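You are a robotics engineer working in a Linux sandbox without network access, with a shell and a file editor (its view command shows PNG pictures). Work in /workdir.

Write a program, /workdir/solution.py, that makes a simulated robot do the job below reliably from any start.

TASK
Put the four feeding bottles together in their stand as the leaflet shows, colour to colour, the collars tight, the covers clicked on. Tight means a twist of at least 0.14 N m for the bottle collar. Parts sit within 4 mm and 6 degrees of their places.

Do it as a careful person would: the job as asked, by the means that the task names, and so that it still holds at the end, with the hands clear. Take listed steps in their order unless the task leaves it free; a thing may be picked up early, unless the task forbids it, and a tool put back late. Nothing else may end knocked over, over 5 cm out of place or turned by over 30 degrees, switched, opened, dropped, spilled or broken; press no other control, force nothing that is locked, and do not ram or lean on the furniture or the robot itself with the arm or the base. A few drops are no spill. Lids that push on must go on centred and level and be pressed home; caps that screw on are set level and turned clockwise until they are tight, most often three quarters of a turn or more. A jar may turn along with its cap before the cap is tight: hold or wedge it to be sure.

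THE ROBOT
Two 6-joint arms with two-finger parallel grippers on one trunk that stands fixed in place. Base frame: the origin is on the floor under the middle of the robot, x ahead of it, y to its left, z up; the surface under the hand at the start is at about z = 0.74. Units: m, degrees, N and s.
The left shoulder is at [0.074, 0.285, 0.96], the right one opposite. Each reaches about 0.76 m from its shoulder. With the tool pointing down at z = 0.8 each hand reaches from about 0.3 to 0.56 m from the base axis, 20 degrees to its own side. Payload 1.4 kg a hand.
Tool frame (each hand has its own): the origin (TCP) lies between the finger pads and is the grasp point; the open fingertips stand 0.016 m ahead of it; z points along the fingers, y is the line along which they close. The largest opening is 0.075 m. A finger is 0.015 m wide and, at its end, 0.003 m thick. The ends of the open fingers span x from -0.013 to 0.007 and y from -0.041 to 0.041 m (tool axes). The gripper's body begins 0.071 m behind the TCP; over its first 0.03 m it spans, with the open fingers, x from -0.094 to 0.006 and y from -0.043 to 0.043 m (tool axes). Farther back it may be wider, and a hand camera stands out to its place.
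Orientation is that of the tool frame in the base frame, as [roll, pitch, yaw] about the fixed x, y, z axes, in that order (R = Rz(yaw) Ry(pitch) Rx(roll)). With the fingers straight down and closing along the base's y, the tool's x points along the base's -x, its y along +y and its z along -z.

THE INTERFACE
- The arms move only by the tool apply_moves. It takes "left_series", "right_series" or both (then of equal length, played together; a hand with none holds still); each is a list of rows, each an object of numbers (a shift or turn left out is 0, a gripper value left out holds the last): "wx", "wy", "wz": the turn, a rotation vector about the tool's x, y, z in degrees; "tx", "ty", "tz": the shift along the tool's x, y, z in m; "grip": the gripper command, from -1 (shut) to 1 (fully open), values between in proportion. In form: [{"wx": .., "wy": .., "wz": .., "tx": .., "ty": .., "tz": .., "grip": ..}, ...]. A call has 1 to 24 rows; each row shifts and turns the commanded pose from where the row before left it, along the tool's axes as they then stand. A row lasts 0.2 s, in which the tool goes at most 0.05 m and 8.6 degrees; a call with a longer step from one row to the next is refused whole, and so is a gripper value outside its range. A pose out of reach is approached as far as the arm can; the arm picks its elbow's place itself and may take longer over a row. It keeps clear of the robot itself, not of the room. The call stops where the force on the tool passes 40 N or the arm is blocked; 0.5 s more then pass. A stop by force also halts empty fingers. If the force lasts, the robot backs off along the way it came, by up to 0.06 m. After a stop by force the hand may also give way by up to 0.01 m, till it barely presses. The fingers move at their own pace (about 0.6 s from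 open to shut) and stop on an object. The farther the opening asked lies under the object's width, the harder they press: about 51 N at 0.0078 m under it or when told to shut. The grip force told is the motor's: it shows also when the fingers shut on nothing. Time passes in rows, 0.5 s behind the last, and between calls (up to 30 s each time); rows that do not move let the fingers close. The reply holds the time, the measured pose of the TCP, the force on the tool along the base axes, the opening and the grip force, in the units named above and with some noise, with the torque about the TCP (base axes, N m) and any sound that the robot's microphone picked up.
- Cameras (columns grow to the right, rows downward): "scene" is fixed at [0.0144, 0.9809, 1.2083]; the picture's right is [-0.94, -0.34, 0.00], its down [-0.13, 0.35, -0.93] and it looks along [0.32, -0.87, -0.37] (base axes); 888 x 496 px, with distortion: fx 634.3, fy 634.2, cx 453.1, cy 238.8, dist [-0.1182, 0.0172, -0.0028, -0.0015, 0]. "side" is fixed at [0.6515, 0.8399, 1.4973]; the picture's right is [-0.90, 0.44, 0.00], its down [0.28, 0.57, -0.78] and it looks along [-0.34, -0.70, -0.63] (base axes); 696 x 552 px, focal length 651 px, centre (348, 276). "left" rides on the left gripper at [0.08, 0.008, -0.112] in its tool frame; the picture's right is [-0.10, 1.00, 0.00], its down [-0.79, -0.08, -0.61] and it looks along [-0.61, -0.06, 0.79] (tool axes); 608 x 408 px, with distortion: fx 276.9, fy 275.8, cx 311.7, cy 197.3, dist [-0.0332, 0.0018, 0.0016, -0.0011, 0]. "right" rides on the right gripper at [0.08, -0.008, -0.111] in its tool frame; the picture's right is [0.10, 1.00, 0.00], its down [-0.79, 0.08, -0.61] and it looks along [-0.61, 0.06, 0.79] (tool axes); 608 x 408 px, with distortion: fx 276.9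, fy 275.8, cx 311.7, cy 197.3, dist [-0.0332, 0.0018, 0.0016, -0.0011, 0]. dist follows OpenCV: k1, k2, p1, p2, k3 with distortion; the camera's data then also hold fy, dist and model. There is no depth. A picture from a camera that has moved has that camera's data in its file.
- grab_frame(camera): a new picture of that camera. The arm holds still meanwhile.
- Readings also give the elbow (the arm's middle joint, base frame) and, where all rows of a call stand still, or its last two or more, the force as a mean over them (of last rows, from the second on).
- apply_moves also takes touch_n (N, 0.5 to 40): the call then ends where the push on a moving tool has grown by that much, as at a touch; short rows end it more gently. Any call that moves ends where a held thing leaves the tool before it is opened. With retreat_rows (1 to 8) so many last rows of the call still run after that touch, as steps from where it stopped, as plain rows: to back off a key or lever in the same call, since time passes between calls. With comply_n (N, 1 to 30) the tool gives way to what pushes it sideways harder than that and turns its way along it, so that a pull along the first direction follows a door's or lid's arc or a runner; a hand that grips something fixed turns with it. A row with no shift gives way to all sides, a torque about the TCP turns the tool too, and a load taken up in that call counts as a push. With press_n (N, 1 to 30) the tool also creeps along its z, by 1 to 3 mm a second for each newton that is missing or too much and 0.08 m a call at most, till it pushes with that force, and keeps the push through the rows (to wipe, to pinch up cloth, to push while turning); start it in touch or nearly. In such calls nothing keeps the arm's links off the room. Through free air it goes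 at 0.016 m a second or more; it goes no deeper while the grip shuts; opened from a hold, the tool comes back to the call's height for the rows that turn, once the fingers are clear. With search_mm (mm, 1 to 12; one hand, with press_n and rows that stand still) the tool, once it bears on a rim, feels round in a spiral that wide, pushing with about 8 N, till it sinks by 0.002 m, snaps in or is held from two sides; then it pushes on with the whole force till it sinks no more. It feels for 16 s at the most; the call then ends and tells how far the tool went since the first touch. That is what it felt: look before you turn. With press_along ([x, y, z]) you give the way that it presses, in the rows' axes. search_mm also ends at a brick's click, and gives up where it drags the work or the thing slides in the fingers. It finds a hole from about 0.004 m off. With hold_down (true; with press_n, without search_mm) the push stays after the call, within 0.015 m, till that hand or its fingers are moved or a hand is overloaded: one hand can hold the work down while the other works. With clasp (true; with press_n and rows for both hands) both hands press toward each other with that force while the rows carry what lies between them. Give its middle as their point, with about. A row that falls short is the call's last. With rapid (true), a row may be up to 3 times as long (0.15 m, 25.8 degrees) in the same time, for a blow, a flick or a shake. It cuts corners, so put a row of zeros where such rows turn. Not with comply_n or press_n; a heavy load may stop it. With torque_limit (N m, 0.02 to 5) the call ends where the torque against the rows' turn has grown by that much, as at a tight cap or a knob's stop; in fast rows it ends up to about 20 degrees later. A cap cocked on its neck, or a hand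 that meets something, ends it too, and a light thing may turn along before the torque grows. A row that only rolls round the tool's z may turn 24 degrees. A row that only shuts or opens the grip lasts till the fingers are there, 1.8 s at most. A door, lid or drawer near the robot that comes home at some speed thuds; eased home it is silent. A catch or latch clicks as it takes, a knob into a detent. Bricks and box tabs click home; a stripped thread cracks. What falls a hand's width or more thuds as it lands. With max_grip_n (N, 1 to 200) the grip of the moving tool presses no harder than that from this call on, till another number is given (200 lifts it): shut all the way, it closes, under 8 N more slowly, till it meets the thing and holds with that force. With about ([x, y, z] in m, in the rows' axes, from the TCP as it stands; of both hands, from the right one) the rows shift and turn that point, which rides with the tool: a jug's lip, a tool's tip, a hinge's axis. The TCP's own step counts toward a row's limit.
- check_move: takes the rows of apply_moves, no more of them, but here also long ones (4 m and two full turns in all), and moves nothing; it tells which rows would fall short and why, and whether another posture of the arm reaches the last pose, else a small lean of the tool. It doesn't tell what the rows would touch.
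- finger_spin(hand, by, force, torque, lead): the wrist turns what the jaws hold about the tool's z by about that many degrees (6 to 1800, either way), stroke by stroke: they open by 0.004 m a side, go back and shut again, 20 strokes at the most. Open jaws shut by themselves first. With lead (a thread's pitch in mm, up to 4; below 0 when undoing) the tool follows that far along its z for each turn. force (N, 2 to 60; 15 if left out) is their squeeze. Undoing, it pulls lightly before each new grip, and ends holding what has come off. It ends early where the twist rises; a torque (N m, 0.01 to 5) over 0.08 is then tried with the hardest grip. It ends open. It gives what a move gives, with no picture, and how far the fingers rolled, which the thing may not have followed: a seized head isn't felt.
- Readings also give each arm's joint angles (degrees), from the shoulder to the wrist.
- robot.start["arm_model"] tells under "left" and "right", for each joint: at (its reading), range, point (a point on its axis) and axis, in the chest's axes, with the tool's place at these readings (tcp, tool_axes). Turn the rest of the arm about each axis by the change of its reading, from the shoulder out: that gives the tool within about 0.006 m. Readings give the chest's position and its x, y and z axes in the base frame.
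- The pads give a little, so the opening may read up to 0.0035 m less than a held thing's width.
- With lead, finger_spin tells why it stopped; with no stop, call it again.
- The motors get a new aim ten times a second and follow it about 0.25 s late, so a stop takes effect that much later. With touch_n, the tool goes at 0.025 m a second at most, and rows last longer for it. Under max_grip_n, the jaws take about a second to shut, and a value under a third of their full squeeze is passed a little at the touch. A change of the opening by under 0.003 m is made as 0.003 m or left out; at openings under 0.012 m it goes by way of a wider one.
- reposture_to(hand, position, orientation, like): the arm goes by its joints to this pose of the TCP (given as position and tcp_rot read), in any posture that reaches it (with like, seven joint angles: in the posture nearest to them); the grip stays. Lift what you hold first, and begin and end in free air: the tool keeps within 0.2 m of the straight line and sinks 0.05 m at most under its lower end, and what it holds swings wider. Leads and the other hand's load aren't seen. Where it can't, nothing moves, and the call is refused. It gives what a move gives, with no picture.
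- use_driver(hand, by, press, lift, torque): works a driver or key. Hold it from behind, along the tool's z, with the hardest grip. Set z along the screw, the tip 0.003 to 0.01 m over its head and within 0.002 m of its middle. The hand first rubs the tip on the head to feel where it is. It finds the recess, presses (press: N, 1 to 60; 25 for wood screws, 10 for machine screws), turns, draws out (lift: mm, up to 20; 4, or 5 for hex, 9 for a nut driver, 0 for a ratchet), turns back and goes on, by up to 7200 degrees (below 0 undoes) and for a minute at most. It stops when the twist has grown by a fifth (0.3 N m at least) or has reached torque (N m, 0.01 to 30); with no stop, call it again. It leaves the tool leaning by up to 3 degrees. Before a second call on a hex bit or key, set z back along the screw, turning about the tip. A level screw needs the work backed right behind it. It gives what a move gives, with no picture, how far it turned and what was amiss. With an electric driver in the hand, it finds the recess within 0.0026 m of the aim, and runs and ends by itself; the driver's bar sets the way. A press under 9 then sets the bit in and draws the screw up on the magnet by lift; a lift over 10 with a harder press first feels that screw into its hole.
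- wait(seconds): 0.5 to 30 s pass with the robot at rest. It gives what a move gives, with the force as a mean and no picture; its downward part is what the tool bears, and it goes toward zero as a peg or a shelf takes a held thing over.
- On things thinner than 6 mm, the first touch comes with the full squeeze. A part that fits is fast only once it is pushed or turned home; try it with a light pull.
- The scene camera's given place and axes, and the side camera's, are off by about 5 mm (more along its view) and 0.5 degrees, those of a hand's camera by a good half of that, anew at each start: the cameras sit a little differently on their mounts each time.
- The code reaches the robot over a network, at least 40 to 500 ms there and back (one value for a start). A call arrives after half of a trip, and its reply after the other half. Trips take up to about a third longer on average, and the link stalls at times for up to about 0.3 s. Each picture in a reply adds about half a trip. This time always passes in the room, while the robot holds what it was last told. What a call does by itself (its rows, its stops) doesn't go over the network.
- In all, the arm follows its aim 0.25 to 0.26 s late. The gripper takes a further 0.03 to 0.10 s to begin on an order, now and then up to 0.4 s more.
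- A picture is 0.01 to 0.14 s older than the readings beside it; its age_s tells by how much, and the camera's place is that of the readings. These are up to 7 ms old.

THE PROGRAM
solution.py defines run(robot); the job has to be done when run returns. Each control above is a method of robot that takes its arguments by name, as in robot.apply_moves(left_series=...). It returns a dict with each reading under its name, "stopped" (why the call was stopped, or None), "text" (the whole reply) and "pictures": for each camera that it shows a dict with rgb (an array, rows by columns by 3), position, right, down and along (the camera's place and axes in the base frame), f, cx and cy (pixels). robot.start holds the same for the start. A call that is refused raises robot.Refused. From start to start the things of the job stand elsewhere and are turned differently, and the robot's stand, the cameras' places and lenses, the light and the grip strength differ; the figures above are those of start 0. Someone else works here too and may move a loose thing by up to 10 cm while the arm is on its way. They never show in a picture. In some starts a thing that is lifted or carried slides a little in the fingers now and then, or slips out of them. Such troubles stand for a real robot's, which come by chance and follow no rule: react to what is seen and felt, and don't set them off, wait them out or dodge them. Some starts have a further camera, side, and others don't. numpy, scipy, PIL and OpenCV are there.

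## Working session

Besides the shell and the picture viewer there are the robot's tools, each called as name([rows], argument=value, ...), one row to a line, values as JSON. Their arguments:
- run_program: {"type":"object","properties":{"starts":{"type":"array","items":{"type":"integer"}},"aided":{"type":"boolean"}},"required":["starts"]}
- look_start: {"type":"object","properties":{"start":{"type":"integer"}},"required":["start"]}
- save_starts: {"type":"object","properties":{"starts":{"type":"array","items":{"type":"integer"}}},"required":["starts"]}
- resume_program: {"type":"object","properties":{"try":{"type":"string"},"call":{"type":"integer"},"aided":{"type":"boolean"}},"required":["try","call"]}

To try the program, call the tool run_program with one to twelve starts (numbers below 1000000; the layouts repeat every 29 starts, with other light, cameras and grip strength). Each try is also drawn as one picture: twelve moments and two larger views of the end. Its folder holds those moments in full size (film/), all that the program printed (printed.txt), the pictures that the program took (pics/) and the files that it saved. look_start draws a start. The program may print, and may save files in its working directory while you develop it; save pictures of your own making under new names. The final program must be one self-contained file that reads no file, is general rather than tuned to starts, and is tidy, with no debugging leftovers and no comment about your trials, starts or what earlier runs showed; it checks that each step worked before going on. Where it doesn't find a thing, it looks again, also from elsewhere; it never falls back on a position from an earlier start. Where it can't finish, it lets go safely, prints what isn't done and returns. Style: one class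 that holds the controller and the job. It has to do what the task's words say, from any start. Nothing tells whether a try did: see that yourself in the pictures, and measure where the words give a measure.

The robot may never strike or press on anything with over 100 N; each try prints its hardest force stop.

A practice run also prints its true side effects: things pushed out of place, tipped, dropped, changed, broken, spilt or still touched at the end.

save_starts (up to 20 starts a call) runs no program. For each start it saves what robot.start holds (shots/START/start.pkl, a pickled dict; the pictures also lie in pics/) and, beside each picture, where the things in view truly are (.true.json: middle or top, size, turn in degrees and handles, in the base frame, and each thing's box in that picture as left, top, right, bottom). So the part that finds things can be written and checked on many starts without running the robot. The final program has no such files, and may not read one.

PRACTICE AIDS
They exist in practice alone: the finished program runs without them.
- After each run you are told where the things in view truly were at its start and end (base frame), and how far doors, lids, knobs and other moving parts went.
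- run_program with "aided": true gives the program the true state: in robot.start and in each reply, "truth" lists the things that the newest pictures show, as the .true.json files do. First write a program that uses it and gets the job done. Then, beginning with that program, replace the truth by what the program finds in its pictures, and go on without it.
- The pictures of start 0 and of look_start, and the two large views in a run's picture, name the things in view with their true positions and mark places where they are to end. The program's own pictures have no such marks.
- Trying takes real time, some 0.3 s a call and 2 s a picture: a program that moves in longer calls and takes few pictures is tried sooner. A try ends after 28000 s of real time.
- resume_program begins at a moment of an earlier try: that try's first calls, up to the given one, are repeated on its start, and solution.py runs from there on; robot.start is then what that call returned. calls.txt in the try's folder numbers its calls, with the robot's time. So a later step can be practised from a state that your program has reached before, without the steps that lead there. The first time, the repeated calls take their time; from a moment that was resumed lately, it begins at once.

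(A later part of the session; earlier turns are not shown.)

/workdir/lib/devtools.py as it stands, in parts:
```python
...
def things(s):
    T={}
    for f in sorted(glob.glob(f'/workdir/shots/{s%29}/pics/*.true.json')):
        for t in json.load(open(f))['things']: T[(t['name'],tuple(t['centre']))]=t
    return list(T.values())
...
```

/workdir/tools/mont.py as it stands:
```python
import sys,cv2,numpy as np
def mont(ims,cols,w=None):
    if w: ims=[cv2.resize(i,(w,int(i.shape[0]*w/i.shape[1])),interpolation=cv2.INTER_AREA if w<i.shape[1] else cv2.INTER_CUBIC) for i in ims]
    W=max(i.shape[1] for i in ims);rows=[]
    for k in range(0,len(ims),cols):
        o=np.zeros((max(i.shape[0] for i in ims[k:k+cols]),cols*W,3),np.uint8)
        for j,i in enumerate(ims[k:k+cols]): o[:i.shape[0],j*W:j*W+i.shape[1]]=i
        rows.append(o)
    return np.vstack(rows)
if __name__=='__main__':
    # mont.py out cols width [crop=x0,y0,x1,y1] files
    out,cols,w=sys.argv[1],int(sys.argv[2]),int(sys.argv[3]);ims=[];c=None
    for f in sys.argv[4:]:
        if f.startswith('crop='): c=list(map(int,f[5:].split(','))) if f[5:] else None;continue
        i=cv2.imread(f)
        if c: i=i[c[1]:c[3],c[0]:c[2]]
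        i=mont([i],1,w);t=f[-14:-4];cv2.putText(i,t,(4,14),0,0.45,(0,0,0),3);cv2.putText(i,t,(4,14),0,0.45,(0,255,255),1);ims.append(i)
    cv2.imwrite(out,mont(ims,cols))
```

```bash
cd /workdir; cat src/h_handle.py src/i_job.py
```

```text
    # ------------------------------------------------------------ handling

    def pick(self, hand, part, pose):
        """Takes a part up in that pose, following it with the camera on the way in."""
        how, planned = HANDLING[part.kind], self.where(part)
        self.make_room(hand)
        self.set_gap(hand, how.opening)
        self.travel(hand, self.solve(hand, shifted(pose, -STANDOFF * pose[:3, 2])))
        for short, within in ((0.025, 0.003), (0.0, 0.0015)):
            self.doubt([part], [0.002, 0.002, 0], [0, 0, 0.03])
            self.look(hand)
            part.lost |= part.share > 0.4 and part.match < 0.4
            goal = aligned(pose, *planned, *self.where(part))
            if part.lost or norm((goal - pose)[:3, 3]) > 0.008 or angle_between(planned[1], part.axis) > 10 * DEG:
                raise RuntimeError("it is not where it was")
            self.glide(hand, shifted(goal, -(short + 0.003) * goal[:3, 2]), 0.012)
            self.settle(hand, shifted(goal, -short * goal[:3, 2]), within)
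        self.set_gap(hand, 0, how.force)
        if not 0.55 * how.width < self.gap(hand) < how.width + 0.004:
            part.lost = True
            raise RuntimeError("the fingers have missed it")
        rise, tool = how.pauses[0] if part.axis[2] > 0.9 else 0.03, self.tool(hand)
        foot, axis = ([1, 0, 1] * (vector @ tool[:3, :3]) for vector in (part.foot - tool[:3, 3], part.axis))
        part.hand, self.arms[hand].held = hand, part
        self.set_part(part, foot, axis, [0.001, 0.001, 0.001], 0.01)
        self.rise(hand, rise)
        self.check_hold(part)

    def check_hold(self, part):
        """Measures how a part lies in the fingers. Returns how far it has slid."""
        foot, axis = part.foot.copy(), part.axis.copy()
        for scale in (1, 4):
            if self.gap(part.hand) < 0.004:
                raise RuntimeError("it has slipped out of the fingers")
            self.doubt([part], scale * np.array([0.0012, 0.0002, 0.0012]),
                       scale * np.array([0.003, 0.02, 0.003]), PINCH)
            self.look(part.hand)
            if part.match > 0.45 or part.share < 0.15:
                return max(norm(part.foot - foot), 0.05 * angle_between(part.axis, axis))
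        raise RuntimeError("it does not show in the fingers")

    def placing(self, part, foot, axis, drop):
        """The best tool pose in which to bring the held part down on a place; None if there is none."""
        poses = swung(aligned(self.tool(part.hand), *self.where(part), foot, axis), foot, np.c_[SPINS] * axis)
        cost = self.costs(part.hand, poses, drop * UP, HANDLING[part.kind].opening)
        return poses[cost.argmin()] if np.isfinite(cost.min()) else None

    def put(self, part, place, pauses):
        """Sets the held part down where place() says, and lets go. It is checked at two heights on the way."""
        hand, (high, low) = part.hand, pauses

        def above(height):
            return shifted(aligned(pose, *self.where(part, pose), *place()), height * UP)

        for _ in range(4):
            pose = self.placing(part, *place(), high)
            if pose is None:
                raise RuntimeError("the hand cannot put it there")
            self.travel(hand, self.solve(hand, above(high)))
            if self.check_hold(part) < 0.005:
                break
        self.settle(hand, above(high), 0.002, part.foot)
        self.glide(hand, above(low + 0.002), 0.015)
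        self.check_hold(part)
        self.settle(hand, above(low), 0.0012, part.foot)
        self.glide(hand, above(0.003), 0.006)
        self.bear(hand, above(0), part.foot, [1.5, 3, 3])
        short = self.where(part)[0][2] - place()[0][2]
        self.bear(hand, above(short), part.foot, [1.5, 0])
        if short > (0.02 if part.kind == "vent" else 0.008):
            raise RuntimeError("it does not go down on its place")
        self.let_go(hand)

    def let_go(self, hand):
        """Opens the fingers; a part that they held is taken to be where it was then."""
        part = self.arms[hand].held
        if part:
            self.set_part(part, *self.where(part), 0.004, 0.1)
            part.hand = self.arms[hand].held = None
        self.set_gap(hand, HANDLING[part.kind].opening if part else self.gap(hand) + 0.014)

    def lay_down(self, part, spot=None):
        """Sets the held part down on the table, at that spot or at one that the hand can get to."""
        hand = part.hand
        for spot in [spot] if spot else self.free_spots(part, self.where(part)[0]):
            if self.placing(part, *spot, 0.03) is not None:
                self.put(part, lambda: spot, (0.03, 0.012))
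                lying = abs(spot[1][2]) < 0.9
                self.set_part(part, *spot, [0.004, 0.004, 0.0003], np.array([0.005, 0.005, 0.1]) * lying)
                self.rise(hand, 0.05)
                self.look(hand)
                return
        raise RuntimeError("there is no room to set it down")

    def move_aside(self, parts):
        """Takes the first of these parts that a hand can get at to a free spot."""
        for part in parts:
            picks = [(hand, *self.grasps(hand, part, part.foot, part.axis)) for hand in SIDE]
            hand, poses, cost = min(picks, key=lambda pick: pick[2].min())
            if np.isfinite(cost.min()):
                self.pick(hand, part, poses[cost.argmin()])
                return self.lay_down(part)
        raise RuntimeError("no hand can get at it")

    def recover(self):
        """After a setback: frees the fingers, lifts the hands clear, and lays down what they still hold."""
        for hand, arm in self.arms.items():
            part = arm.held
            try:
                self.call("wait", seconds=0.5)
                if part and self.gap(hand) < 0.004:
                    self.let_go(hand)
                    part.known, part.lost, part.foot[2] = False, True, TABLE
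                elif not part and self.reply[hand + "_gripper_force"] > 2:
                    self.let_go(hand)
                if self.tool(hand)[2, 3] < TABLE + 0.22:
                    self.rise(hand, HANDLING[part.kind].pauses[0] if arm.held else 0.05)
                if arm.held:
                    self.lay_down(part)
            except (RuntimeError, self.robot.Refused) as trouble:
                print(f"The {hand} hand is not free yet: {trouble}.")

    # ------------------------------------------------------------ screwing and pressing

    def stack(self, ring):
        """The parts that sit in a ring, from the bottle up."""
        return [part for part in self.parts if part.ring is ring and part.fitted]

    def wedged(self, poses, ring, leans):
        """Poses that go along with a bottle as it is leant in its ring by these rotation vectors."""
        lift = 0.02 * np.sin(np.minimum(norm(leans), 7 * DEG))
        return shifted(swung(poses, self.stack(ring)[0].foot + 0.016 * UP, leans), np.multiply.outer(lift, UP))

    def bearing_costs(self, hand, poses, way, gap, point, force, skip=()):
        """The costs of poses in which a point of the tool is to bear down, as the wrist gives way to that."""
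        give = np.abs(yielding(self.solve(hand, poses), point)[..., 3:]).max(-1) * force / DEG
        return self.costs(hand, poses, way, gap, skip) + np.where(give < 10, (give / 7) ** 2, np.inf)

    def choose_stroke(self, collar, force, leans, longest):
        """The best clockwise stroke round a collar, with the bottle leant in one of these ways."""
        how, best = HANDLING["collar"], Record(cost=np.inf)
        centre = self.seat(collar)[0] + how.height * UP
        tilts = np.arange(-50, 51, 5) * DEG
        poses = poses_round(centre, UP, tilts, PINCH)
        for hand in SIDE:
            upright = self.bearing_costs(hand, poses, 0.04 * UP, 0.06, PINCH, force) + np.c_[tilts] ** 2
            for rank, lean in enumerate(leans):
                cost = upright + 0.3 * rank
                if lean.any():
                    cost += self.bearing_costs(hand, self.wedged(poses, collar.ring, lean), 0 * UP, how.width,
                                               PINCH, force, self.stack(collar.ring)) / 2
                worst = cost
                for steps in range(1, round(longest / SPINS[1]) + 1):
                    worst = np.maximum(worst, np.roll(cost, steps, 1))
                    total = worst.min() + 2.5 * longest / SPINS[steps]
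                    if steps > 1 and total < best.cost:
                        best = Record(cost=total, hand=hand, force=force, lean=lean, angle=SPINS[steps],
                                      pose=shifted(poses.reshape(-1, 4, 4)[worst.argmin()], -centre))
        if not np.isfinite(best.cost):
            raise RuntimeError("no hand can turn it")
        return best

    def turn_collar(self, collar, stroke, start):
        """Grips the collar, turns it through one stroke and lets go. Returns whether it has come tight."""
        hand, centre = stroke.hand, carry(start, PINCH[None])[0]

        def sweep(first, last, rows, **options):
            """Moves between two states: the angle turned, the share of the bottle's lean, and the push."""
            angle, share, force = np.linspace(first, last, rows + 1)[1:].T
            poses = self.wedged(swung(start, centre, -np.c_[angle] * UP), collar.ring, np.c_[share] * stroke.lean)
            return self.bear(hand, poses, PINCH, force, **options)

        self.set_gap(hand, 0, 40)
        if abs(self.gap(hand) - HANDLING["collar"].width) > 0.005:
            raise RuntimeError("the fingers have missed it")
        sweep((0, 0, 0), (0, 0, stroke.force), 5)
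        wedge, angle, stops = stroke.lean.any(), 0.0, []
        if wedge:
            sweep((0, 0, stroke.force), (0, 1, stroke.force), 6)
        while True:
            rows = int((stroke.angle - angle) / ((3.3 if wedge else 7) * DEG)) + 1
            stop = sweep((angle, 1, stroke.force), (stroke.angle, 1, stroke.force), rows, torque_limit=TIGHT_TORQUE)
            turned = (start[:3, :3] @ self.tool(hand)[:3, :3].T @ rotation(stroke.lean))[:2, 0]
            angle = (np.arctan2(turned[1], turned[0]) + 1) % (2 * np.pi) - 1
            stops += [angle] * ("torque" in str(stop))
            tight = len(stops) > 1 and stops[-1] - stops[-2] < 10 * DEG
            if tight or "torque" not in str(stop) or len(stops) > 3 or angle > stroke.angle - 5 * DEG:
                break
            sweep((angle, 1, 0), (angle, 1, stroke.force), 5)
        force = 0 if stop else stroke.force
        if wedge:
            sweep((angle, 1, force), (angle, 0, force), 4)
        sweep((angle, 0, force), (angle, 0, 0), 4 if force else 1)
        self.set_gap(hand, 0.06)
        self.go(hand, forward(self.solve(hand, swung(start, centre, -np.c_[np.linspace(angle, 0, 24)] * UP)))[1])
        return tight

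    def screw(self, collar, stroke, angle):
        """Turns a collar stroke by stroke till it is tight, by that angle at most. Returns whether it is tight."""
        hand, stack = stroke.hand, self.stack(collar.ring)

        def start(height=0.0):
            return shifted(stroke.pose, self.seat(collar)[0] + (HANDLING["collar"].height - 0.002 + height) * UP)

        self.make_room(hand)
        self.set_gap(hand, 0.06)
        if norm(self.miss(hand, start())[0]) > 0.005 or self.miss(hand, start())[1] > 3 * DEG:
            self.travel(hand, self.solve(hand, start(0.04)))
            self.look(hand)
            self.settle(hand, start(0.03), 0.002)
            self.glide(hand, start(0.002), 0.012)
        tight = False
        while angle > 0 and not tight:
            self.settle(hand, start(), 0.0015)
            tight, angle = self.turn_collar(collar, stroke, start()), angle - stroke.angle
            self.unsettle(collar.ring, 1 + stroke.lean.any())
            self.doubt([collar], [0, 0, 0.0015], 0.01)
            self.look(hand)
        self.rise(hand, 0.04)
        return tight

    def tighten(self, collar):
        """Runs the collar down with the bottle pushed on the stand, then wedges the bottle in its ring to finish."""
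        pose = self.stand()[0]
        inward = pose[:3, 1] * np.sign(pose[:3, 1] @ (pose[:3, 3] - collar.ring.foot))
        lean = WEDGE * np.cross(UP, inward)
        self.screw(collar, self.choose_stroke(collar, 11, [0 * lean], 210 * DEG), 660 * DEG)
        if not self.screw(collar, self.choose_stroke(collar, 17, [lean, -lean], 70 * DEG), 400 * DEG):
            raise RuntimeError("it does not come tight")
        bottle = self.stack(collar.ring)[0]
        self.tie(collar, bottle, TIGHT_SEAT, [0.0005, 0.0005, 0.003], 0.04)
        self.verify(collar, fresh=True)
        if (collar.foot - bottle.foot)[2] > TIGHT_SEAT + 0.0025:
            raise RuntimeError("it has not gone down its thread")

    def click(self, cover):
        """Presses a cover home with the shut fingertips."""
        bottle = self.stack(cover.ring)[0]

        def top():
            return bottle.foot + (HANDLING["cover"].seat + PROFILES["cover"][-1, 1]) * bottle.axis

        tilts = np.arange(-40, 41, 5) * DEG
        poses = poses_round(0 * UP, UP, tilts, FINGERTIP)
        costs = {hand: self.bearing_costs(hand, shifted(poses, top()), 0.04 * UP, 0, FINGERTIP, 30, [cover])
                 + 3 * np.c_[tilts] ** 2 for hand in SIDE}
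        hand = min(SIDE, key=lambda name: costs[name].min())
        if not np.isfinite(costs[hand].min()):
            raise RuntimeError("no hand can press it")
        pose = poses.reshape(-1, 4, 4)[costs[hand].argmin()]
        self.make_room(hand)
        self.set_gap(hand, 0, 20)
        self.travel(hand, self.solve(hand, shifted(pose, top() + 0.04 * UP)))
        self.look(hand)
        self.settle(hand, shifted(pose, top() + 0.008 * UP), 0.0015)
        self.glide(hand, shifted(pose, top()), 0.004)
        force = 0
        while "snap" not in self.heard and force < 32:
            force += 8
            if self.bear(hand, shifted(pose, top()), FINGERTIP, np.linspace(force - 8, force, 5)[1:]):
                force = 0
                break
        self.bear(hand, shifted(pose, top()), FINGERTIP, np.linspace(force, 0, 6)[1:])
        self.rise(hand, 0.04)
        self.set_gap(hand, 0.06)
        self.unsettle(cover.ring)
        self.verify(cover, fresh=True)
        if "snap" not in self.heard:
            raise RuntimeError("it has not clicked")

    # ------------------------------------------------------------ the job

    def seat(self, part):
        """Where a part's foot and axis belong."""
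        if part.kind == "bottle":
            return part.ring.foot + PLATE * UP, UP
        bottle = self.stack(part.ring)[0]
        return bottle.foot + HANDLING[part.kind].seat * bottle.axis, bottle.axis.copy()

    def off_seat(self, part):
        """How far a part is from its seat, and by what angle."""
        foot, axis = self.seat(part)
        return norm(part.foot - foot + HANDLING[part.kind].rim * (part.axis - axis)), angle_between(part.axis, axis)

    def unsettle(self, ring, scale=1):
        """Allows for what a touch may have done to a bottle in its ring, and to the stand."""
        standing = self.rings + [part for part in self.parts if part.fitted and part.ring]
        self.doubt(standing, scale * np.array([0.0005, 0.0005, 0]), [0, 0, 0.004 * scale], ring.foot)
        if self.stack(ring):
            self.doubt(self.stack(ring), [0.001, 0.001, 0], 0.003)

    def verify(self, part, fresh=False):
        """Makes sure that a fitted part shows on its seat. If not, it and those above it count as loose."""
        how = HANDLING[part.kind]
        for tried in range(4):
            if fresh or tried:
                self.inspect(part.foot + max(how.rim, how.height) * part.axis, 0.2)
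            shift, angle = self.off_seat(part)
            seen = part.match > 0.45 and part.share > 0.15
            if seen and shift < 0.005 and angle < 8 * DEG:
                return
            self.doubt([part], 0.002 * tried, 0.08 * tried, part.foot + how.rim * part.axis)
        for other in self.stack(part.ring):
            if other.index[0] >= part.index[0]:
                other.fitted = other.done = False
        part.lost = not seen
        raise RuntimeError(f"the {part.kind} does not sit in its place")

    def bring(self, part):
        """Takes a part to its seat, or a step nearer to it. Returns whether it is there."""
        foot, axis = self.seat(part)
        shift, angle = self.off_seat(part)
        if shift > 0.004 or angle > 7 * DEG:
            loose = sorted((other for other in self.parts[4:] if other is not part and not (other.lost or other.fitted)),
                           key=lambda other: norm(other.foot - part.foot))
            in_the_way = [other for other in loose if norm((other.foot - foot)[:2]) < 0.03]
            plan = None if in_the_way else self.plan(part, foot)
            if in_the_way or not np.isfinite(plan.cost):
                self.move_aside(in_the_way or loose[:4])
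                return False
            self.pick(plan.hand, part, plan.pose)
            if plan.spot:
                self.lay_down(part, plan.spot)
                return False
            self.heard = ""
            self.put(part, lambda: self.seat(part), HANDLING[part.kind].pauses)
            self.unsettle(part.ring)
            if part.kind == "bottle":
                self.tie(part, part.ring, PLATE, [0.0015, 0.0015, 0.0003], 0.012)
            else:
                self.tie(part, self.stack(part.ring)[0], HANDLING[part.kind].seat, 0.0015,
                         0.015 if part.kind == "cover" else 0.035)
            part.fitted = True
            self.rise(plan.hand, 0.045)
            self.look(plan.hand)
        part.fitted = True
        self.verify(part)
        return True

    def advance(self, part):
        """Does the next thing that a part needs."""
        if not all(self.search(wanted) for wanted in (part.ring, part)):
            part.setbacks += 3
            raise RuntimeError("it is nowhere to be seen")
        if not part.fitted and not self.bring(part):
            part.setbacks += 0.5
            return
        if part.kind == "collar":
            self.verify(self.stack(part.ring)[2])
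            self.tighten(part)
        elif part.kind == "cover":
            self.click(part)
        part.done = True

    def next_part(self):
        """Of the parts whose turn it is by the leaflet, the one that has given least trouble and is easiest to take."""
        for level, kind in enumerate(HANDLING):
            due = [part for part in self.parts if part.kind == kind and not part.done and part.setbacks < MOST_SETBACKS
                   and sum(below.done for below in self.stack(part.ring)) == level]
            due = [part for part in due if int(part.setbacks) == min(int(other.setbacks) for other in due)]
            if len(due) > 1:
                return min(due, key=lambda part: 0 if part.fitted or part.lost else min(
                    self.grasps(hand, part, part.foot, part.axis)[1].min() for hand in SIDE))
            if due:
                return due[0]
        return None

    def share_out(self):
        """Gives each part its ring: by colour, and the vents and teats in their order from right to left."""
        for kind in HANDLING:
            parts, rings = [part for part in self.parts if part.kind == kind], self.rings
            if parts[0].paint == parts[1].paint:
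                parts, rings = (sorted(things, key=lambda thing: thing.foot[1]) for things in (parts, rings))
            for part, ring in zip(parts, rings):
                part.ring = ring

    def work(self):
        while part := self.next_part():
            try:
                self.advance(part)
            except (RuntimeError, self.robot.Refused) as trouble:
                print(f"The {part.kind} for the {part.ring.paint} ring: {trouble}.")
                part.setbacks += 1
                self.recover()

    def finish(self):
        """Lets go of everything, takes the hands clear, and tells what is not done."""
        for hand in SIDE:
            try:
                self.let_go(hand)
                self.park(hand)
            except (RuntimeError, self.robot.Refused) as trouble:
                print(f"The {hand} hand is not parked: {trouble}.")
        left = [f"a {part.paint} {part.kind}" for part in self.parts[4:] if not part.done]
        print("Not done: " + ", ".join(left) + "." if left else "All four bottles are put together.")

    def run(self):
        try:
            self.survey()
            self.share_out()
            self.work()
        except (RuntimeError, self.robot.Refused) as trouble:
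            print(f"Stopped: {trouble}.")
        self.finish()


def run(robot):
    BottleJob(robot).run()
```

```bash
cd /workdir; cat lib/dev.py lib/devtools.py; cat tools/build.sh tools/ed.py tools/lg.sh; ls tools
```

```text
from devtools import *
import time,traceback,re
class Wrap:
    def __init__(s,robot,n=0): s.r=robot;s.start=robot.start;s.n=n;s.f=open('log.txt','a');s.truth=None;s.t=0
    def log(s,*a): print(*a,file=s.f,flush=True)
    def __getattr__(s,name):
        if name=='Refused': return s.r.Refused
        def f(**k):
            r=getattr(s.r,name)(**k);s.n+=1
            if r.get('truth'): s.truth=r['truth']
            if 'time_s' in r:
                s.t=r['time_s'];hs=[h for h in SIDE if h+'_series' in k or k.get('hand')==h] or list(SIDE)
                o=' '.join('%s=%s'%(a,len(b) if a.endswith('series') else np.round(b,4) if not isinstance(b,str) else b) for a,b in k.items())
                s.log('  #%d %.1f %s'%(s.n,s.t,o if name=='apply_moves' else name+' '+o),*['%s %s F%s T%s g%.1f/%.0f'%(r[h+'_position'],r[h+'_tcp_rot'],r[h+'_force'],r[h+'_torque'],r[h+'_finger_gap']*1e3,r[h+'_gripper_force']) for h in hs],
                   *[l for l in r['text'].split('\n') if not re.match('time_s|left_|right_|chest|truth|.*joints allow',l)],*([a+'='+str(b) for a,b in r.items() if not re.match('time_s|left_|right_|chest|truth|text|pictures|stopped|.*joints allow',a)]))
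            return r
        return f
class Dev(BottleJob):
    keep=True;EXTRA=('surveyed','work_area','heard')
    def __init__(s,robot):
        super().__init__(Wrap(robot));s.npic=0;s.log=s.robot.log;os.makedirs('d',exist_ok=True);s.tag=''
    def open_view(s,hand,pic):
        if s.keep: pickle.dump(dict(cam=hand,tag=s.tag,pic=pic,r={k:v for k,v in s.reply.items() if k not in('pictures','text','truth')},job=s.pack() if s.keep>1 else None),open('d/%03d.pkl'%s.npic,'wb'))
        return super().open_view(hand,pic)
    def look(s,hand):
        was=[p.lost for p in s.parts];v=super().look(hand);cv2.imwrite('d/%03d.jpg'%s.npic,overlay(s,v,2)[:620],[1,85])
        s.log('  look %d #%d %s'%(s.npic,s.robot.n,hand),' '.join('%s%s%d'%(p.kind[:3],p.paint[0],p.match*100) for p in s.parts if p.known and p.shown>=8),*['%s:%s%s'%('LOST' if p.lost else 'FOUND',s.nm(p),np.round(p.foot*1e3)) for p,w in zip(s.parts,was) if w!=p.lost and s.surveyed]);s.npic+=1;return v
    def nm(s,p): return p.kind+str((p.index[0]-2*ARM_SIZE)//6%4)+p.paint[0]
    def advance(s,p):
        s.nstep=getattr(s,'nstep',0)+1;s.save('%d'%s.robot.n);s.log('STEP',s.nm(p),'ring',p.ring.paint,'setbacks',p.setbacks,'t %.0f cpu %.0f'%(s.robot.t,time.process_time()),p.foot*1e3,p.axis)
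        try: super().advance(p)
        except Exception as e: s.log('TROUBLE',s.nm(p),repr(e),[f.name for f in traceback.extract_tb(e.__traceback__)][2:]);raise
    def plan(s,p,seat):
        t=time.process_time();r=super().plan(p,seat);s.log(' PLAN %.1f'%r.cost,*([r.hand,'z',r.pose[:3,2],'lean %.0f'%(angle_between(-r.pose[:3,2],p.axis)/DEG),r.spot] if np.isfinite(r.cost) else []),'cpu %.1f'%(time.process_time()-t));return r
    def check_hold(s,p):
        try: return super().check_hold(p)
        finally: s.log(' HOLD',s.nm(p),p.foot*1e3,p.axis*100,'m%.2f s%.2f g%.1f'%(p.match,p.share,s.gap(p.hand)*1e3))
    def let_go(s,h):
        p=s.arms[h].held
        if p and p.ring: f,a=s.where(p);s.log(' LETGO',s.nm(p),(f-s.seat(p)[0])*1e3 if p.kind=='bottle' or s.stack(p.ring) else f*1e3,a*100)
        super().let_go(h)
    def verify(s,p,fresh=False):
        try: super().verify(p,fresh)
        finally: s.log(' VERIFY',s.nm(p),(p.foot+HANDLING[p.kind].rim*(p.axis-s.seat(p)[1])-s.seat(p)[0])*1e3,p.axis*100,'m%.2f s%.2f'%(p.match,p.share))
    def choose_stroke(s,*a):
        r=super().choose_stroke(*a);s.log(' STROKE',r.hand,'cost %.1f angle %.0f'%(r.cost,r.angle/DEG),'z',r.pose[:3,2],'lean',r.lean/DEG);return r
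    def film(s,tag,cams=('side',)):
        for c in cams:
            if c in s.robot.start['pictures'] or 1:
                try: r=s.robot.grab_frame(camera=c)
                except Exception: continue
                cv2.imwrite('d/%s_%s.jpg'%(tag,c),np.asarray(r['pictures'][c]['rgb'])[...,::-1])
    def pack(s):
        ix=lambda p:None if p is None else [q is p for q in s.parts].index(True)
        enc=lambda v:('part',ix(v)) if any(v is q for q in s.parts) else v
        return dict(state=s.state.copy(),cov=s.cov.astype(np.float32),parts=[{k:enc(v) for k,v in vars(p).items() if k not in('foot','axis')} for p in s.parts],
            arms={h:{k:enc(v) for k,v in vars(a).items() if k!='state'} for h,a in s.arms.items()},posts=s.posts,boxes=s.boxes,n=s.robot.n,npic=s.npic,
            extra={k:getattr(s,k) for k in getattr(s,'EXTRA',()) if hasattr(s,k)})
    def unpack(s,d):
        dec=lambda v:s.parts[v[1]] if isinstance(v,tuple) and v and isinstance(v[0],str) and v[0]=='part' else v
        s.state[:]=d['state'];s.cov=d['cov'].astype(float);s.posts=d['posts'];s.boxes=d['boxes'];s.robot.n=d['n'];s.npic=d['npic']
        for p,v in zip(s.parts,d['parts']): vars(p).update({k:dec(x) for k,x in v.items()})
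        for h,v in d['arms'].items(): vars(s.arms[h]).update({k:dec(x) for k,x in v.items()})
        vars(s).update(d['extra']);s.random=d.get('rng',s.random)
    def save(s,name):
        d=s.pack();d['cov']=s.cov.copy();d['rng']=s.random;pickle.dump(d,open('ck_%s.pkl'%name,'wb'));s.log('CHECKPOINT',name,s.robot.n)
    def get(s,kind,paint=None,near=None):
        c=[p for p in s.parts if p.kind==kind and p.known and paint in(None,p.paint)]
        return c[0] if near is None else min(c,key=lambda p:norm((p.foot+p.axis*PROFILES[kind][-1,1]/2)[:2]-near))
def guarded(J,f):
    try: f()
    except BaseException:
        J.log(traceback.format_exc());J.save('crash');raise
def startno(): return int(re.search(r'start(\d+)',os.getcwd()).group(1))
def resumed(robot,path):
    import copy
    st=pickle.load(open('/workdir/shots/%d/start.pkl'%(startno()%29),'rb'));real=robot.start
    class R:
        start=st;Refused=robot.Refused
        def __getattr__(s,n): return getattr(robot,n)
    J=Dev(R());J.unpack(pickle.load(open(path,'rb')));J.reply=real
    if 'time_s' not in real: J.call('wait',seconds=0.5)
    if not all('aim' in a for a in pickle.load(open(path,'rb'))['arms'].values()):
        for h in SIDE: J.arms[h].aim=read_pose(J.reply,h)
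    return J
import os
os.environ.setdefault('OPENBLAS_NUM_THREADS','1')
from job import *
import pickle,json,glob
cv2.setNumThreads(1)
np.set_printoptions(suppress=True,linewidth=200,precision=2)
KN={'feeding bottle':'bottle','vent tube':'vent','latex teat':'teat','bottle collar':'collar','teat cover':'cover','bottle stand':'stand'}
def things(s):
    T={}
    for f in sorted(glob.glob(f'/workdir/shots/{s%29}/pics/*.true.json')):
        for t in json.load(open(f))['things']: T[(t['name'],tuple(t['centre']))]=t
    return list(T.values())
def overlay(J,view,k=1.5):
    im=cv2.resize(np.clip(view.rgb,0,255).astype(np.uint8)[...,::-1],None,fx=k,fy=k,interpolation=cv2.INTER_CUBIC)
    cs,_=cv2.findContours(view.covered.astype(np.uint8),cv2.RETR_EXTERNAL,cv2.CHAIN_APPROX_SIMPLE)
    cv2.polylines(im,[(c*k).astype(np.int32) for c in cs],True,(120,120,0),1)
    for p in J.parts:
        if p.known and not p.lost and p.hand in(None,view.hand):
            l,sh=J.visible_outline(view,p)
            col=(0,255,0) if p.match>.6 else (0,0,255)
            for u in l.pixels: cv2.circle(im,tuple(np.round((u+.5)*k-.5).astype(int)),1 if k>1.6 else 0,col,-1)
            if len(l.pixels)>4: cv2.putText(im,'%s%d'%(p.kind[:3],p.match*100),tuple((l.pixels.mean(0)*k).astype(int)-[18,0]),0,.4,(255,255,255),1)
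    return im
def compare(J,T):
    """estimated centres against the truth, after a rigid fit in the plane"""
    A=[];B=[];names=[];miss=[]
    for t in T:
        k=KN.get(t['name'])
        c=[p for p in J.parts if p.kind==k and p.known]
        if not c: continue
        m=[p.foot+p.axis*PROFILES[k][-1,1]/2 for p in c];i=np.argmin(norm(np.array(m)-t['centre']))
        if norm(m[i]-t['centre'])>.035: miss.append(k);continue
        A.append(m[i]);B.append(t['centre']);names.append(k)
    A=np.array(A);B=np.array(B);a=(A-A.mean(0))[:,:2]@[1,1j];b=(B-B.mean(0))[:,:2]@[1,1j];r=(b*a.conj()).sum();r/=abs(r)
    e=np.abs(a*r-b)*1e3
    return 'shift %s turn %.2f err %s'%((B.mean(0)-A.mean(0))*1e3,np.angle(r)/DEG,' '.join('%s%.1f'%(n[0],v) for n,v in zip(names,e)))+' miss %s'%miss
def armtext(J,h):
    s=J.arms[h].state;sd=np.sqrt(np.diag(J.cov))[J.arms[h].index]
    return '%s base %s %s off %s give %s mount %s %s sd mount %s off %s'%(h,s[0:3]*1e3,s[3:6]/DEG,s[OFFSET]/DEG,s[GIVE],s[MOUNT_SHIFT]*1e3,s[MOUNT_TURN]/DEG,sd[MOUNT_SHIFT]*1e3,sd[OFFSET]/DEG)
#!/bin/bash
cat /workdir/src/[a-z]_*.py > /workdir/lib/job.py
def sub(f,a,b,n=1):
    f='/workdir/'+f; s=open(f).read(); assert a in s,(f,a); open(f,'w').write(s.replace(a,b) if n==0 else s.replace(a,b,n))
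#!/bin/bash
# short log: lg.sh run [from] [to]
sed -E 's/(left|right)_series/\1/g; s/, /,/g; s/ +/ /g; s/max_grip_n/G/' /workdir/runs/$1/log.txt | sed -n "${2:-1},${3:-\$}p" | cut -c1-${W:-230}
build.sh
bundle.py
calib.py
dm.py
ed.py
fix.py
geo.py
kerr.py
kerr2.py
kerr3.py
lg.sh
mont.py
replay.py
stiff.py
top.py
truth.py
up.py
```

```bash
cd /workdir; grep -E "^  look" runs/023_start0/log.txt | cut -c1-170; python3 - <<'E'
import sys;sys.path.insert(0,'lib')
from devtools import *
for s in (0,1):
    print(s)
    for t in things(s): print(' ',t['name'],t['centre'],t.get('turn'),t['size'])
E
```

```text
  look 0 #3 left rinp84 rinb84 riny96 ring86 venp88 teay100 coly87 covg88
  look 1 #5 left rinp89 rinb80 riny95 teay100 teay100 coly98 colg93 covy100 covg96
  look 2 #7 left rinp100 rinb94 riny96 ring100 venp98 venp100 venp100 teay100 teay97 coly92 colg100
  look 3 #9 left rinb95 riny75 ring92 venp68 venp85 teay100
  look 4 #11 left rinp97 rinb84 riny96 ring95 botg79 venp65 colg100
  look 5 #13 left rinp100 rinb88 riny98 ring98 botg82 venp66 colg98
  look 6 #15 left riny100 ring80 botg75
  look 7 #17 left riny100 ring88 boty76 venp96
  look 8 #19 left boty76
  look 9 #21 left boty81 botg68
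  look 10 #23 left rinb52 riny90 ring92 botg80 venp98 venp71
  look 11 #25 left rinp97 rinb88 riny96 venp65 venp89 teay91 teay83 coly90 colg92
  look 12 #28 right rinp90 rinb85 riny87 ring97 venp87 venp80 venp85 teay100
  look 13 #30 right rinb89 riny93 ring95 botg77 venp93 venp94 venp87 venp82
  look 14 #32 right rinp96 rinb96 riny89 venp94 venp100 venp81 teay100 teay93 coly82 colg97
  look 15 #34 right rinp80 rinb87 riny88 venp77 teay100 teay100 teay82 colp100 colb100 colg93 covy94 covg90
  look 16 #36 right rinp96 rinb96 riny92 ring100 venp100 venp77 colb100 covg96
  look 17 #38 right rinp95 rinb96 riny95 ring100 venp94 venp88 colb100 covg77
  look 18 #40 right rinp93 colp100 colb100 covp92 covg86
  look 19 #42 right rinp97 rinb100 teay100 teay100 colp93 colg98 covp100 covb82 covy91 covg90
  look 20 #44 right teay100 covp96
  look 21 #46 right teay86 teay97 colp87 colb98 covp97 covb70 covy83 covg87
  look 22 #48 right rinp90 rinb81 teay100 teay100 teay100 colp92 colb100 colg87 covp87 covb77 covy95 covg100
  look 23 #50 right rinp95 rinb98 riny95 ring93 venp76 venp82 venp81 teay100 coly100
  look 24 #52 right rinp94 rinb87 colp100 colb100 covp98 covg72
  look 25 #55 left rinp95 rinb100 riny100 ring100 venp100 venp98 venp100 teay100 coly96 colg100 covy80 covg95
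  look 26 #57 left ring89 botp77 boty83 botg85 venp80 venp79 FOUND:bottle0p[380. 399. 740.]
  look 27 #59 left rinp100 rinb96 riny100 ring100 botg82 venp100 venp96 venp98 teay95 teay100 teay100 coly97 covg96
  look 28 #61 left riny100 ring96 botp73 venp98 venp92 venp93 venp80 teay90 teay95 coly91 colg100
  look 29 #64 right rinp95 rinb95 riny92 ring100 venp94 teay89 colp100 colb100 colg93 covp89 covb84 covy95 covg96
  look 30 #67 left boty67
  look 31 #70 right rinp93 rinb90 riny97 ring92 colb100 covg89
  look 32 #73 left botp66 boty0 botg81
  look 33 #75 left rinp96 rinb100 teay100 teay98 teay95 colb75 coly100 colg92 covg87
  look 34 #78 right rinp96 rinb96 teay100 colp96 colb100 colg98 covp92 covb80 covy96 covg92
  look 35 #80 right teay92 colp100 colb92 covp98 covb88
  look 36 #82 right colb100 covp96 covg86
  look 37 #84 right rinb95 riny97 ring96 venp98 teay95 teay100 teay100 colp97 colb84 coly85 colg96 covb100 covy87 covg96
  look 38 #87 left riny97 ring100 botg85
  look 39 #89 left rinp100 rinb93 riny94 ring100 venp77 venp100 teay85 teay100 teay97 coly100 colg96 covy95 covg58
  look 40 #92 right rinp92 teay96 colp100 colb100 covp92 covb84 covy90 covg68
  look 41 #95 left rinp97 rinb94 riny94 ring100 venp53 teay90 colg49 covy100 covg100
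  look 42 #97 left rinb100 riny100 ring100 botp74 boty82 botg78 venp90 venp83
  look 43 #99 left botg87
  look 44 #101 left rinp95 rinb89 riny100 teay79 teay82 teay61 teay100 colp100 colb67 coly95 colg94 covb81 covy96 covg87
  look 45 #104 right teay97 teay100 colp100 colb100 covb100 covy97 covg87
  look 46 #107 left rinp100 rinb100 riny100 ring95 botg83 venp70 venp82 venp100 teay94 teay87 colg98
  look 47 #110 right 
  look 48 #113 left botg80
  look 49 #115 left ring81 botp71 boty84 botg77
  look 50 #117 left rinp95 rinb97 teay92 colp100 colb66 colg100 covp97 covb54 covy84 covg87
0
  bottle stand [0.485, 0.007, 0.758] None [0.36, 0.088, 0.036]
  feeding bottle [0.377, 0.393, 0.802] None [0.05, 0.05, 0.124]
  vent tube [0.35, 0.144, 0.751] None [0.034, 0.034, 0.098]
  latex teat [0.261, -0.043, 0.76] None [0.034, 0.033, 0.04]
  feeding bottle [0.267, 0.358, 0.802] None [0.05, 0.05, 0.124]
  vent tube [0.261, 0.285, 0.755] None [0.034, 0.034, 0.098]
  latex teat [0.266, -0.214, 0.76] None [0.034, 0.033, 0.04]
  feeding bottle [0.33, 0.531, 0.802] None [0.05, 0.05, 0.124]
  vent tube [0.315, 0.022, 0.751] None [0.034, 0.034, 0.098]
  latex teat [0.255, -0.343, 0.76] None [0.034, 0.033, 0.04]
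  feeding bottle [0.578, 0.316, 0.802] None [0.05, 0.05, 0.124]
  vent tube [0.218, 0.085, 0.751] None [0.034, 0.034, 0.098]
  latex teat [0.429, -0.444, 0.76] None [0.034, 0.033, 0.04]
  bottle collar [0.461, -0.371, 0.75] None [0.048, 0.048, 0.021]
  teat cover [0.522, -0.462, 0.765] None [0.049, 0.049, 0.051]
  bottle collar [0.592, -0.362, 0.75] None [0.048, 0.048, 0.021]
1
  bottle stand [0.426, -0.05, 0.758] None [0.36, 0.088, 0.036]
  feeding bottle [0.639, 0.338, 0.802] None [0.05, 0.05, 0.124]
  vent tube [0.211, 0.203, 0.75] None [0.034, 0.034, 0.098]
  latex teat [0.279, -0.457, 0.76] None [0.034, 0.033, 0.04]
  feeding bottle [0.609, 0.069, 0.802] None [0.05, 0.05, 0.124]
  vent tube [0.556, -0.009, 0.751] None [0.034, 0.034, 0.098]
  latex teat [0.315, -0.388, 0.76] None [0.034, 0.033, 0.04]
  feeding bottle [0.46, 0.459, 0.802] None [0.05, 0.05, 0.124]
  vent tube [0.551, 0.047, 0.751] None [0.034, 0.034, 0.098]
  latex teat [0.277, -0.291, 0.76] None [0.034, 0.033, 0.04]
  feeding bottle [0.48, 0.2, 0.802] None [0.05, 0.05, 0.124]
  vent tube [0.195, -0.168, 0.751] None [0.034, 0.034, 0.098]
  latex teat [0.406, -0.595, 0.76] None [0.034, 0.033, 0.04]
  bottle collar [0.28, -0.205, 0.75] None [0.048, 0.048, 0.021]
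  teat cover [0.618, -0.181, 0.765] None [0.049, 0.049, 0.051]
  bottle collar [0.464, -0.293, 0.75] None [0.048, 0.048, 0.021]
```

View /workdir/start0/pics/000_side.png

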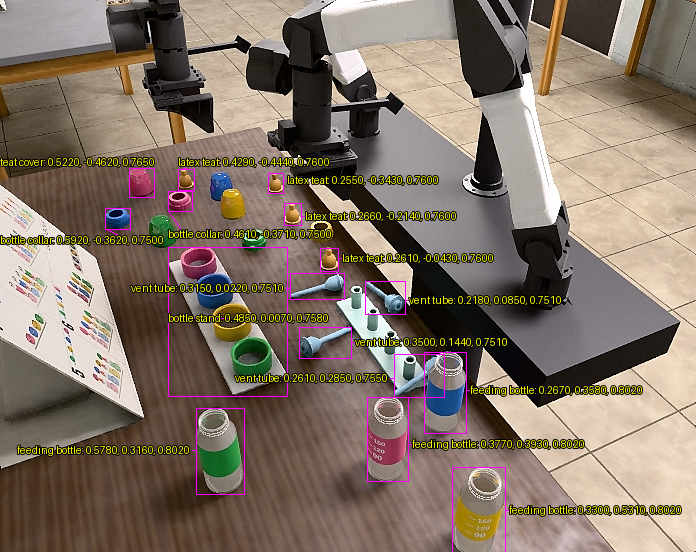

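```bash
cd /workdir; python3 tools/mont.py v/a.jpg 3 600 runs/023_start0/d/{003,007,009,010,026,028,030,032,042}.jpg; grep -E "^  look" runs/023_start1/log.txt | cut -c1-150 | head -26
```

```text
  look 0 #3 left rinp97 rinb93 riny94 ring97 botb77 venp100 coly100 colg98
  look 1 #5 left rinb94 riny94 ring97 botb85 venp100 venp77 colp91 colb96 coly100 colg98 covp93 covg97
  look 2 #7 left rinp98 rinb96 botb84 venp78 venp81 venp89 colp92 coly94 colg96
  look 3 #9 left rinp76 rinb77 botp78 botg77 venp95 venp91 venp53
  look 4 #11 left rinp98 rinb98 riny97 ring100 botp80 botb77 botg76 venp100 venp75 coly100 colg100
  look 5 #13 left rinp98 rinb98 riny100 ring81 botp89 botb77 botg80 venp96 venp79 coly97 colg94
  look 6 #15 left botp79 botb80 boty73 botg71 venp88 venp33
  look 7 #17 left rinp97 botb86 boty75 botg78 venp95 venp25
  look 8 #19 left boty65
  look 9 #21 left botp73 boty75
  look 10 #23 left rinp94 rinb91 botb73 boty81 botg71 venp98 venp88 venp94
  look 11 #25 left rinp95 rinb96 riny100 ring96 botb89 venp91 venp78 colp84 coly100 colg100 covp97
  look 12 #28 right rinp85 rinb88 riny94 ring100 botg78 venp100 venp95 venp26 coly90 colg98 covp93
  look 13 #30 right rinp90 rinb91 botb76 botg80 venp98 venp93 venp57
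  look 14 #32 right rinb100 riny94 ring93 botb70 venp95 venp92 venp52 colp87 coly95 colg100 covp85
  look 15 #34 right rinb89 riny86 ring93 venp63 teay100 teay95 colp82 colb95 coly92 covp96 covy100 covg74
  look 16 #36 right rinp100 rinb98 riny95 ring83 botg84 venp94 venp90 colb100 colg100 covp96 covy98
  look 17 #38 right rinp100 rinb98 riny98 ring97 botb87 botg84 venp70 venp78 colg100 covp100 covy93
  look 18 #40 right ring100 venp38 colb100 colg100 covp94 covy100
  look 19 #42 right riny97 ring96 venp12 teay100 teay100 teay100 colp77 colb100 colg98 covp97 covb95 covg86
  look 20 #44 right teay100 teay100 covb79
  look 21 #46 right teay100 teay100 teay56 teay100 colb89 covb92 covy100 covg68
  look 22 #48 right riny86 ring95 venp100 teay100 teay100 teay100 colp81 colb97 colg100 covp96 covb100 covy100 covg88
  look 23 #50 right rinp100 rinb96 riny98 botb74 venp81 venp87 venp52 coly95 colg100
  look 24 #52 right rinb100 riny100 ring100 venp46 venp58 colb98 colg100 covp89 covy97
  look 25 #55 left rinp97 rinb94 riny100 ring97 botb75 botg80 venp54 coly100 colg100
```

View /workdir/v/a.jpg

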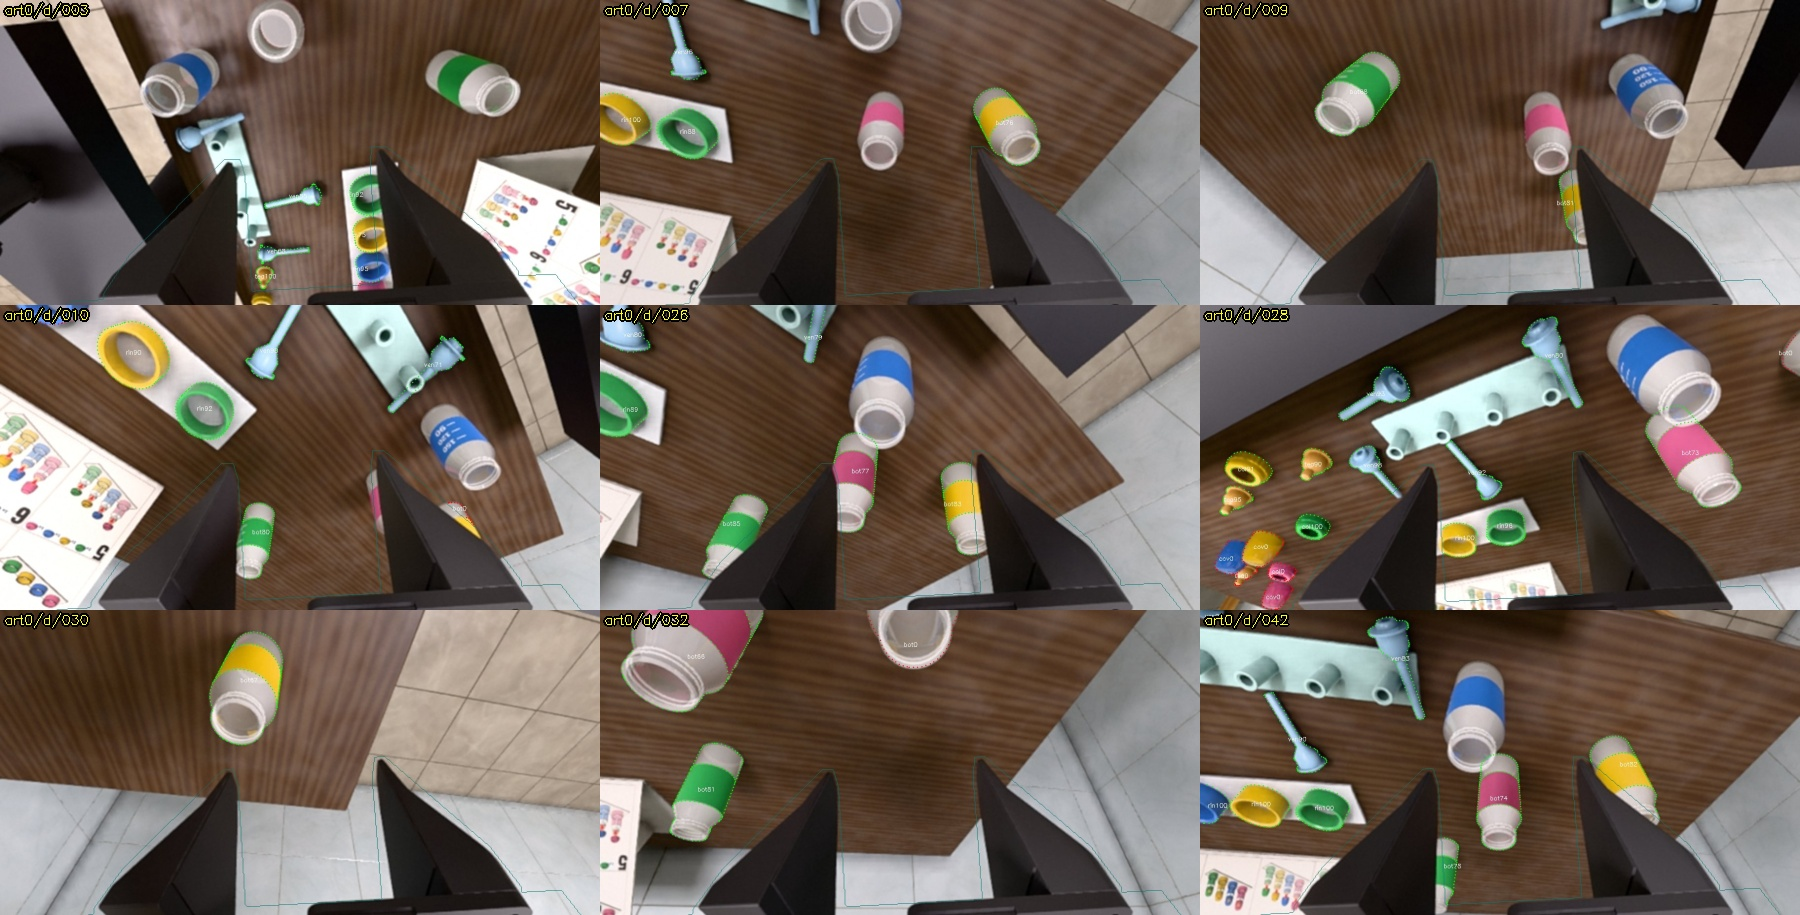

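```bash
cd /workdir; cat tools/fix.py; echo ------; cat tools/replay.py; ls runs
```

```text
import sys;sys.path.insert(0,'/workdir/lib');sys.path.insert(0,'/workdir/tools')
from dev import *
from mont import mont
os.chdir('/tmp')
def replay(run,s):
    class Rb: start=pickle.load(open(f'/workdir/shots/{s%29}/start.pkl','rb'))
    J=Dev(Rb());J.keep=0;V=[];out=[]
    for f in sorted(glob.glob(f'/workdir/runs/{run}_start{s}/d/*.pkl'))[:24]:
        d=pickle.load(open(f,'rb'));J.reply=d['r'];v=J.open_view(d['cam'],d['pic']);J.track(v);P=[p for p in J.parts if p.share>.6 and p.shown>25];out.append('%d/%d'%(sum(p.match>.45 for p in P),len(P)));J.discover(v);V.append(v)
    print(s,*out);print('   missing',[(p.kind,p.paint,p.known) for p in J.parts if p.lost])
    return J,V
def draw(J,v):
    im=overlay(J,v,1)
    for pose,half in list(J.boxes.values())[1:]+[J.stand()]:
        c=project(v,carry(pose,half*np.array([[x,y,z] for x in(-1,1) for y in(-1,1) for z in(-1,1)]))).astype(int)
        for a in range(8):
            for b in (1,2,4):
                if not a&b: cv2.line(im,tuple(c[a]),tuple(c[a|b]),(255,0,255),1)
    for _,f,a in J.posts: cv2.circle(im,tuple(project(v,f+.044*UP).astype(int)),2,(0,0,255),-1)
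    return im
if __name__=='__main__':
  ims=[]
  for s in map(int,sys.argv[2:]):
    t=time.process_time();J,V=replay(sys.argv[1],s);t1=time.process_time();J.find_fixtures(V);print('   hue',[a.rack_hue for a in J.arms.values()],'cpu %.1f %.1f'%(t1-t,time.process_time()-t1))
    ims+=[draw(J,V[k])[:300] for k in (0,5)]
  cv2.imwrite('/workdir/v/a.jpg',mont(ims,4,500))
------
import sys,time;sys.path[:0]=['/workdir/lib','/workdir/tools']
from devtools import *
from mont import mont
s=int(sys.argv[1]);st=pickle.load(open(f'shots/{s}/start.pkl','rb'))
J=BottleJob(Record(start=st));ims=[];t0=time.time()
for f in sorted(glob.glob(f'runs/004_start{s}/d/*.pkl')):
    d=pickle.load(open(f,'rb'))
    if d['cam'] not in SIDE: continue
    J.reply=d['r'];v=J.open_view(d['cam'],d['pic']);J.track(v);n=sum(p.known for p in J.parts);J.discover(v)
    print(f[-7:-4],d['cam'][0],'new',sum(p.known for p in J.parts)-n,'ok',sum(p.match>.6 for p in J.parts),'bad',[(p.kind,p.paint,round(p.match,2)) for p in J.parts if p.known and p.match<.6 and p.share>.5 and p.shown>12]) if '-v' in sys.argv else 0
    ims.append(overlay(J,v)[:450])
print('time',time.time()-t0,[(p.kind,p.paint) for p in J.parts if not p.known]);print(compare(J,things(s)))
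for h in SIDE: print(armtext(J,h))
cv2.imwrite('v/a.png',mont([ims[i] for i in map(int,sys.argv[2].split(','))],2))
pickle.dump((J.state,J.cov,[p.known for p in J.parts]),open(f'cal_{s}.pkl','wb'))
003_start0
004_start0
004_start3
004_start8
005_start0
006_start0
006_start1
006_start2
006_start3
006_start4
006_start5
006_start6
006_start7
006_start8
006_start9
007_start0
008_start0
009_start0
010_start0
011_start0
012_start0
013_start0
014_start0
015_start0
016_start0
017_start0
018_start0
019_start0
020_start0
021_start0
022_start0
023_start0
023_start1
023_start12
023_start22
023_start25
023_start26
023_start5
023_start6
023_start7
023_start8
```

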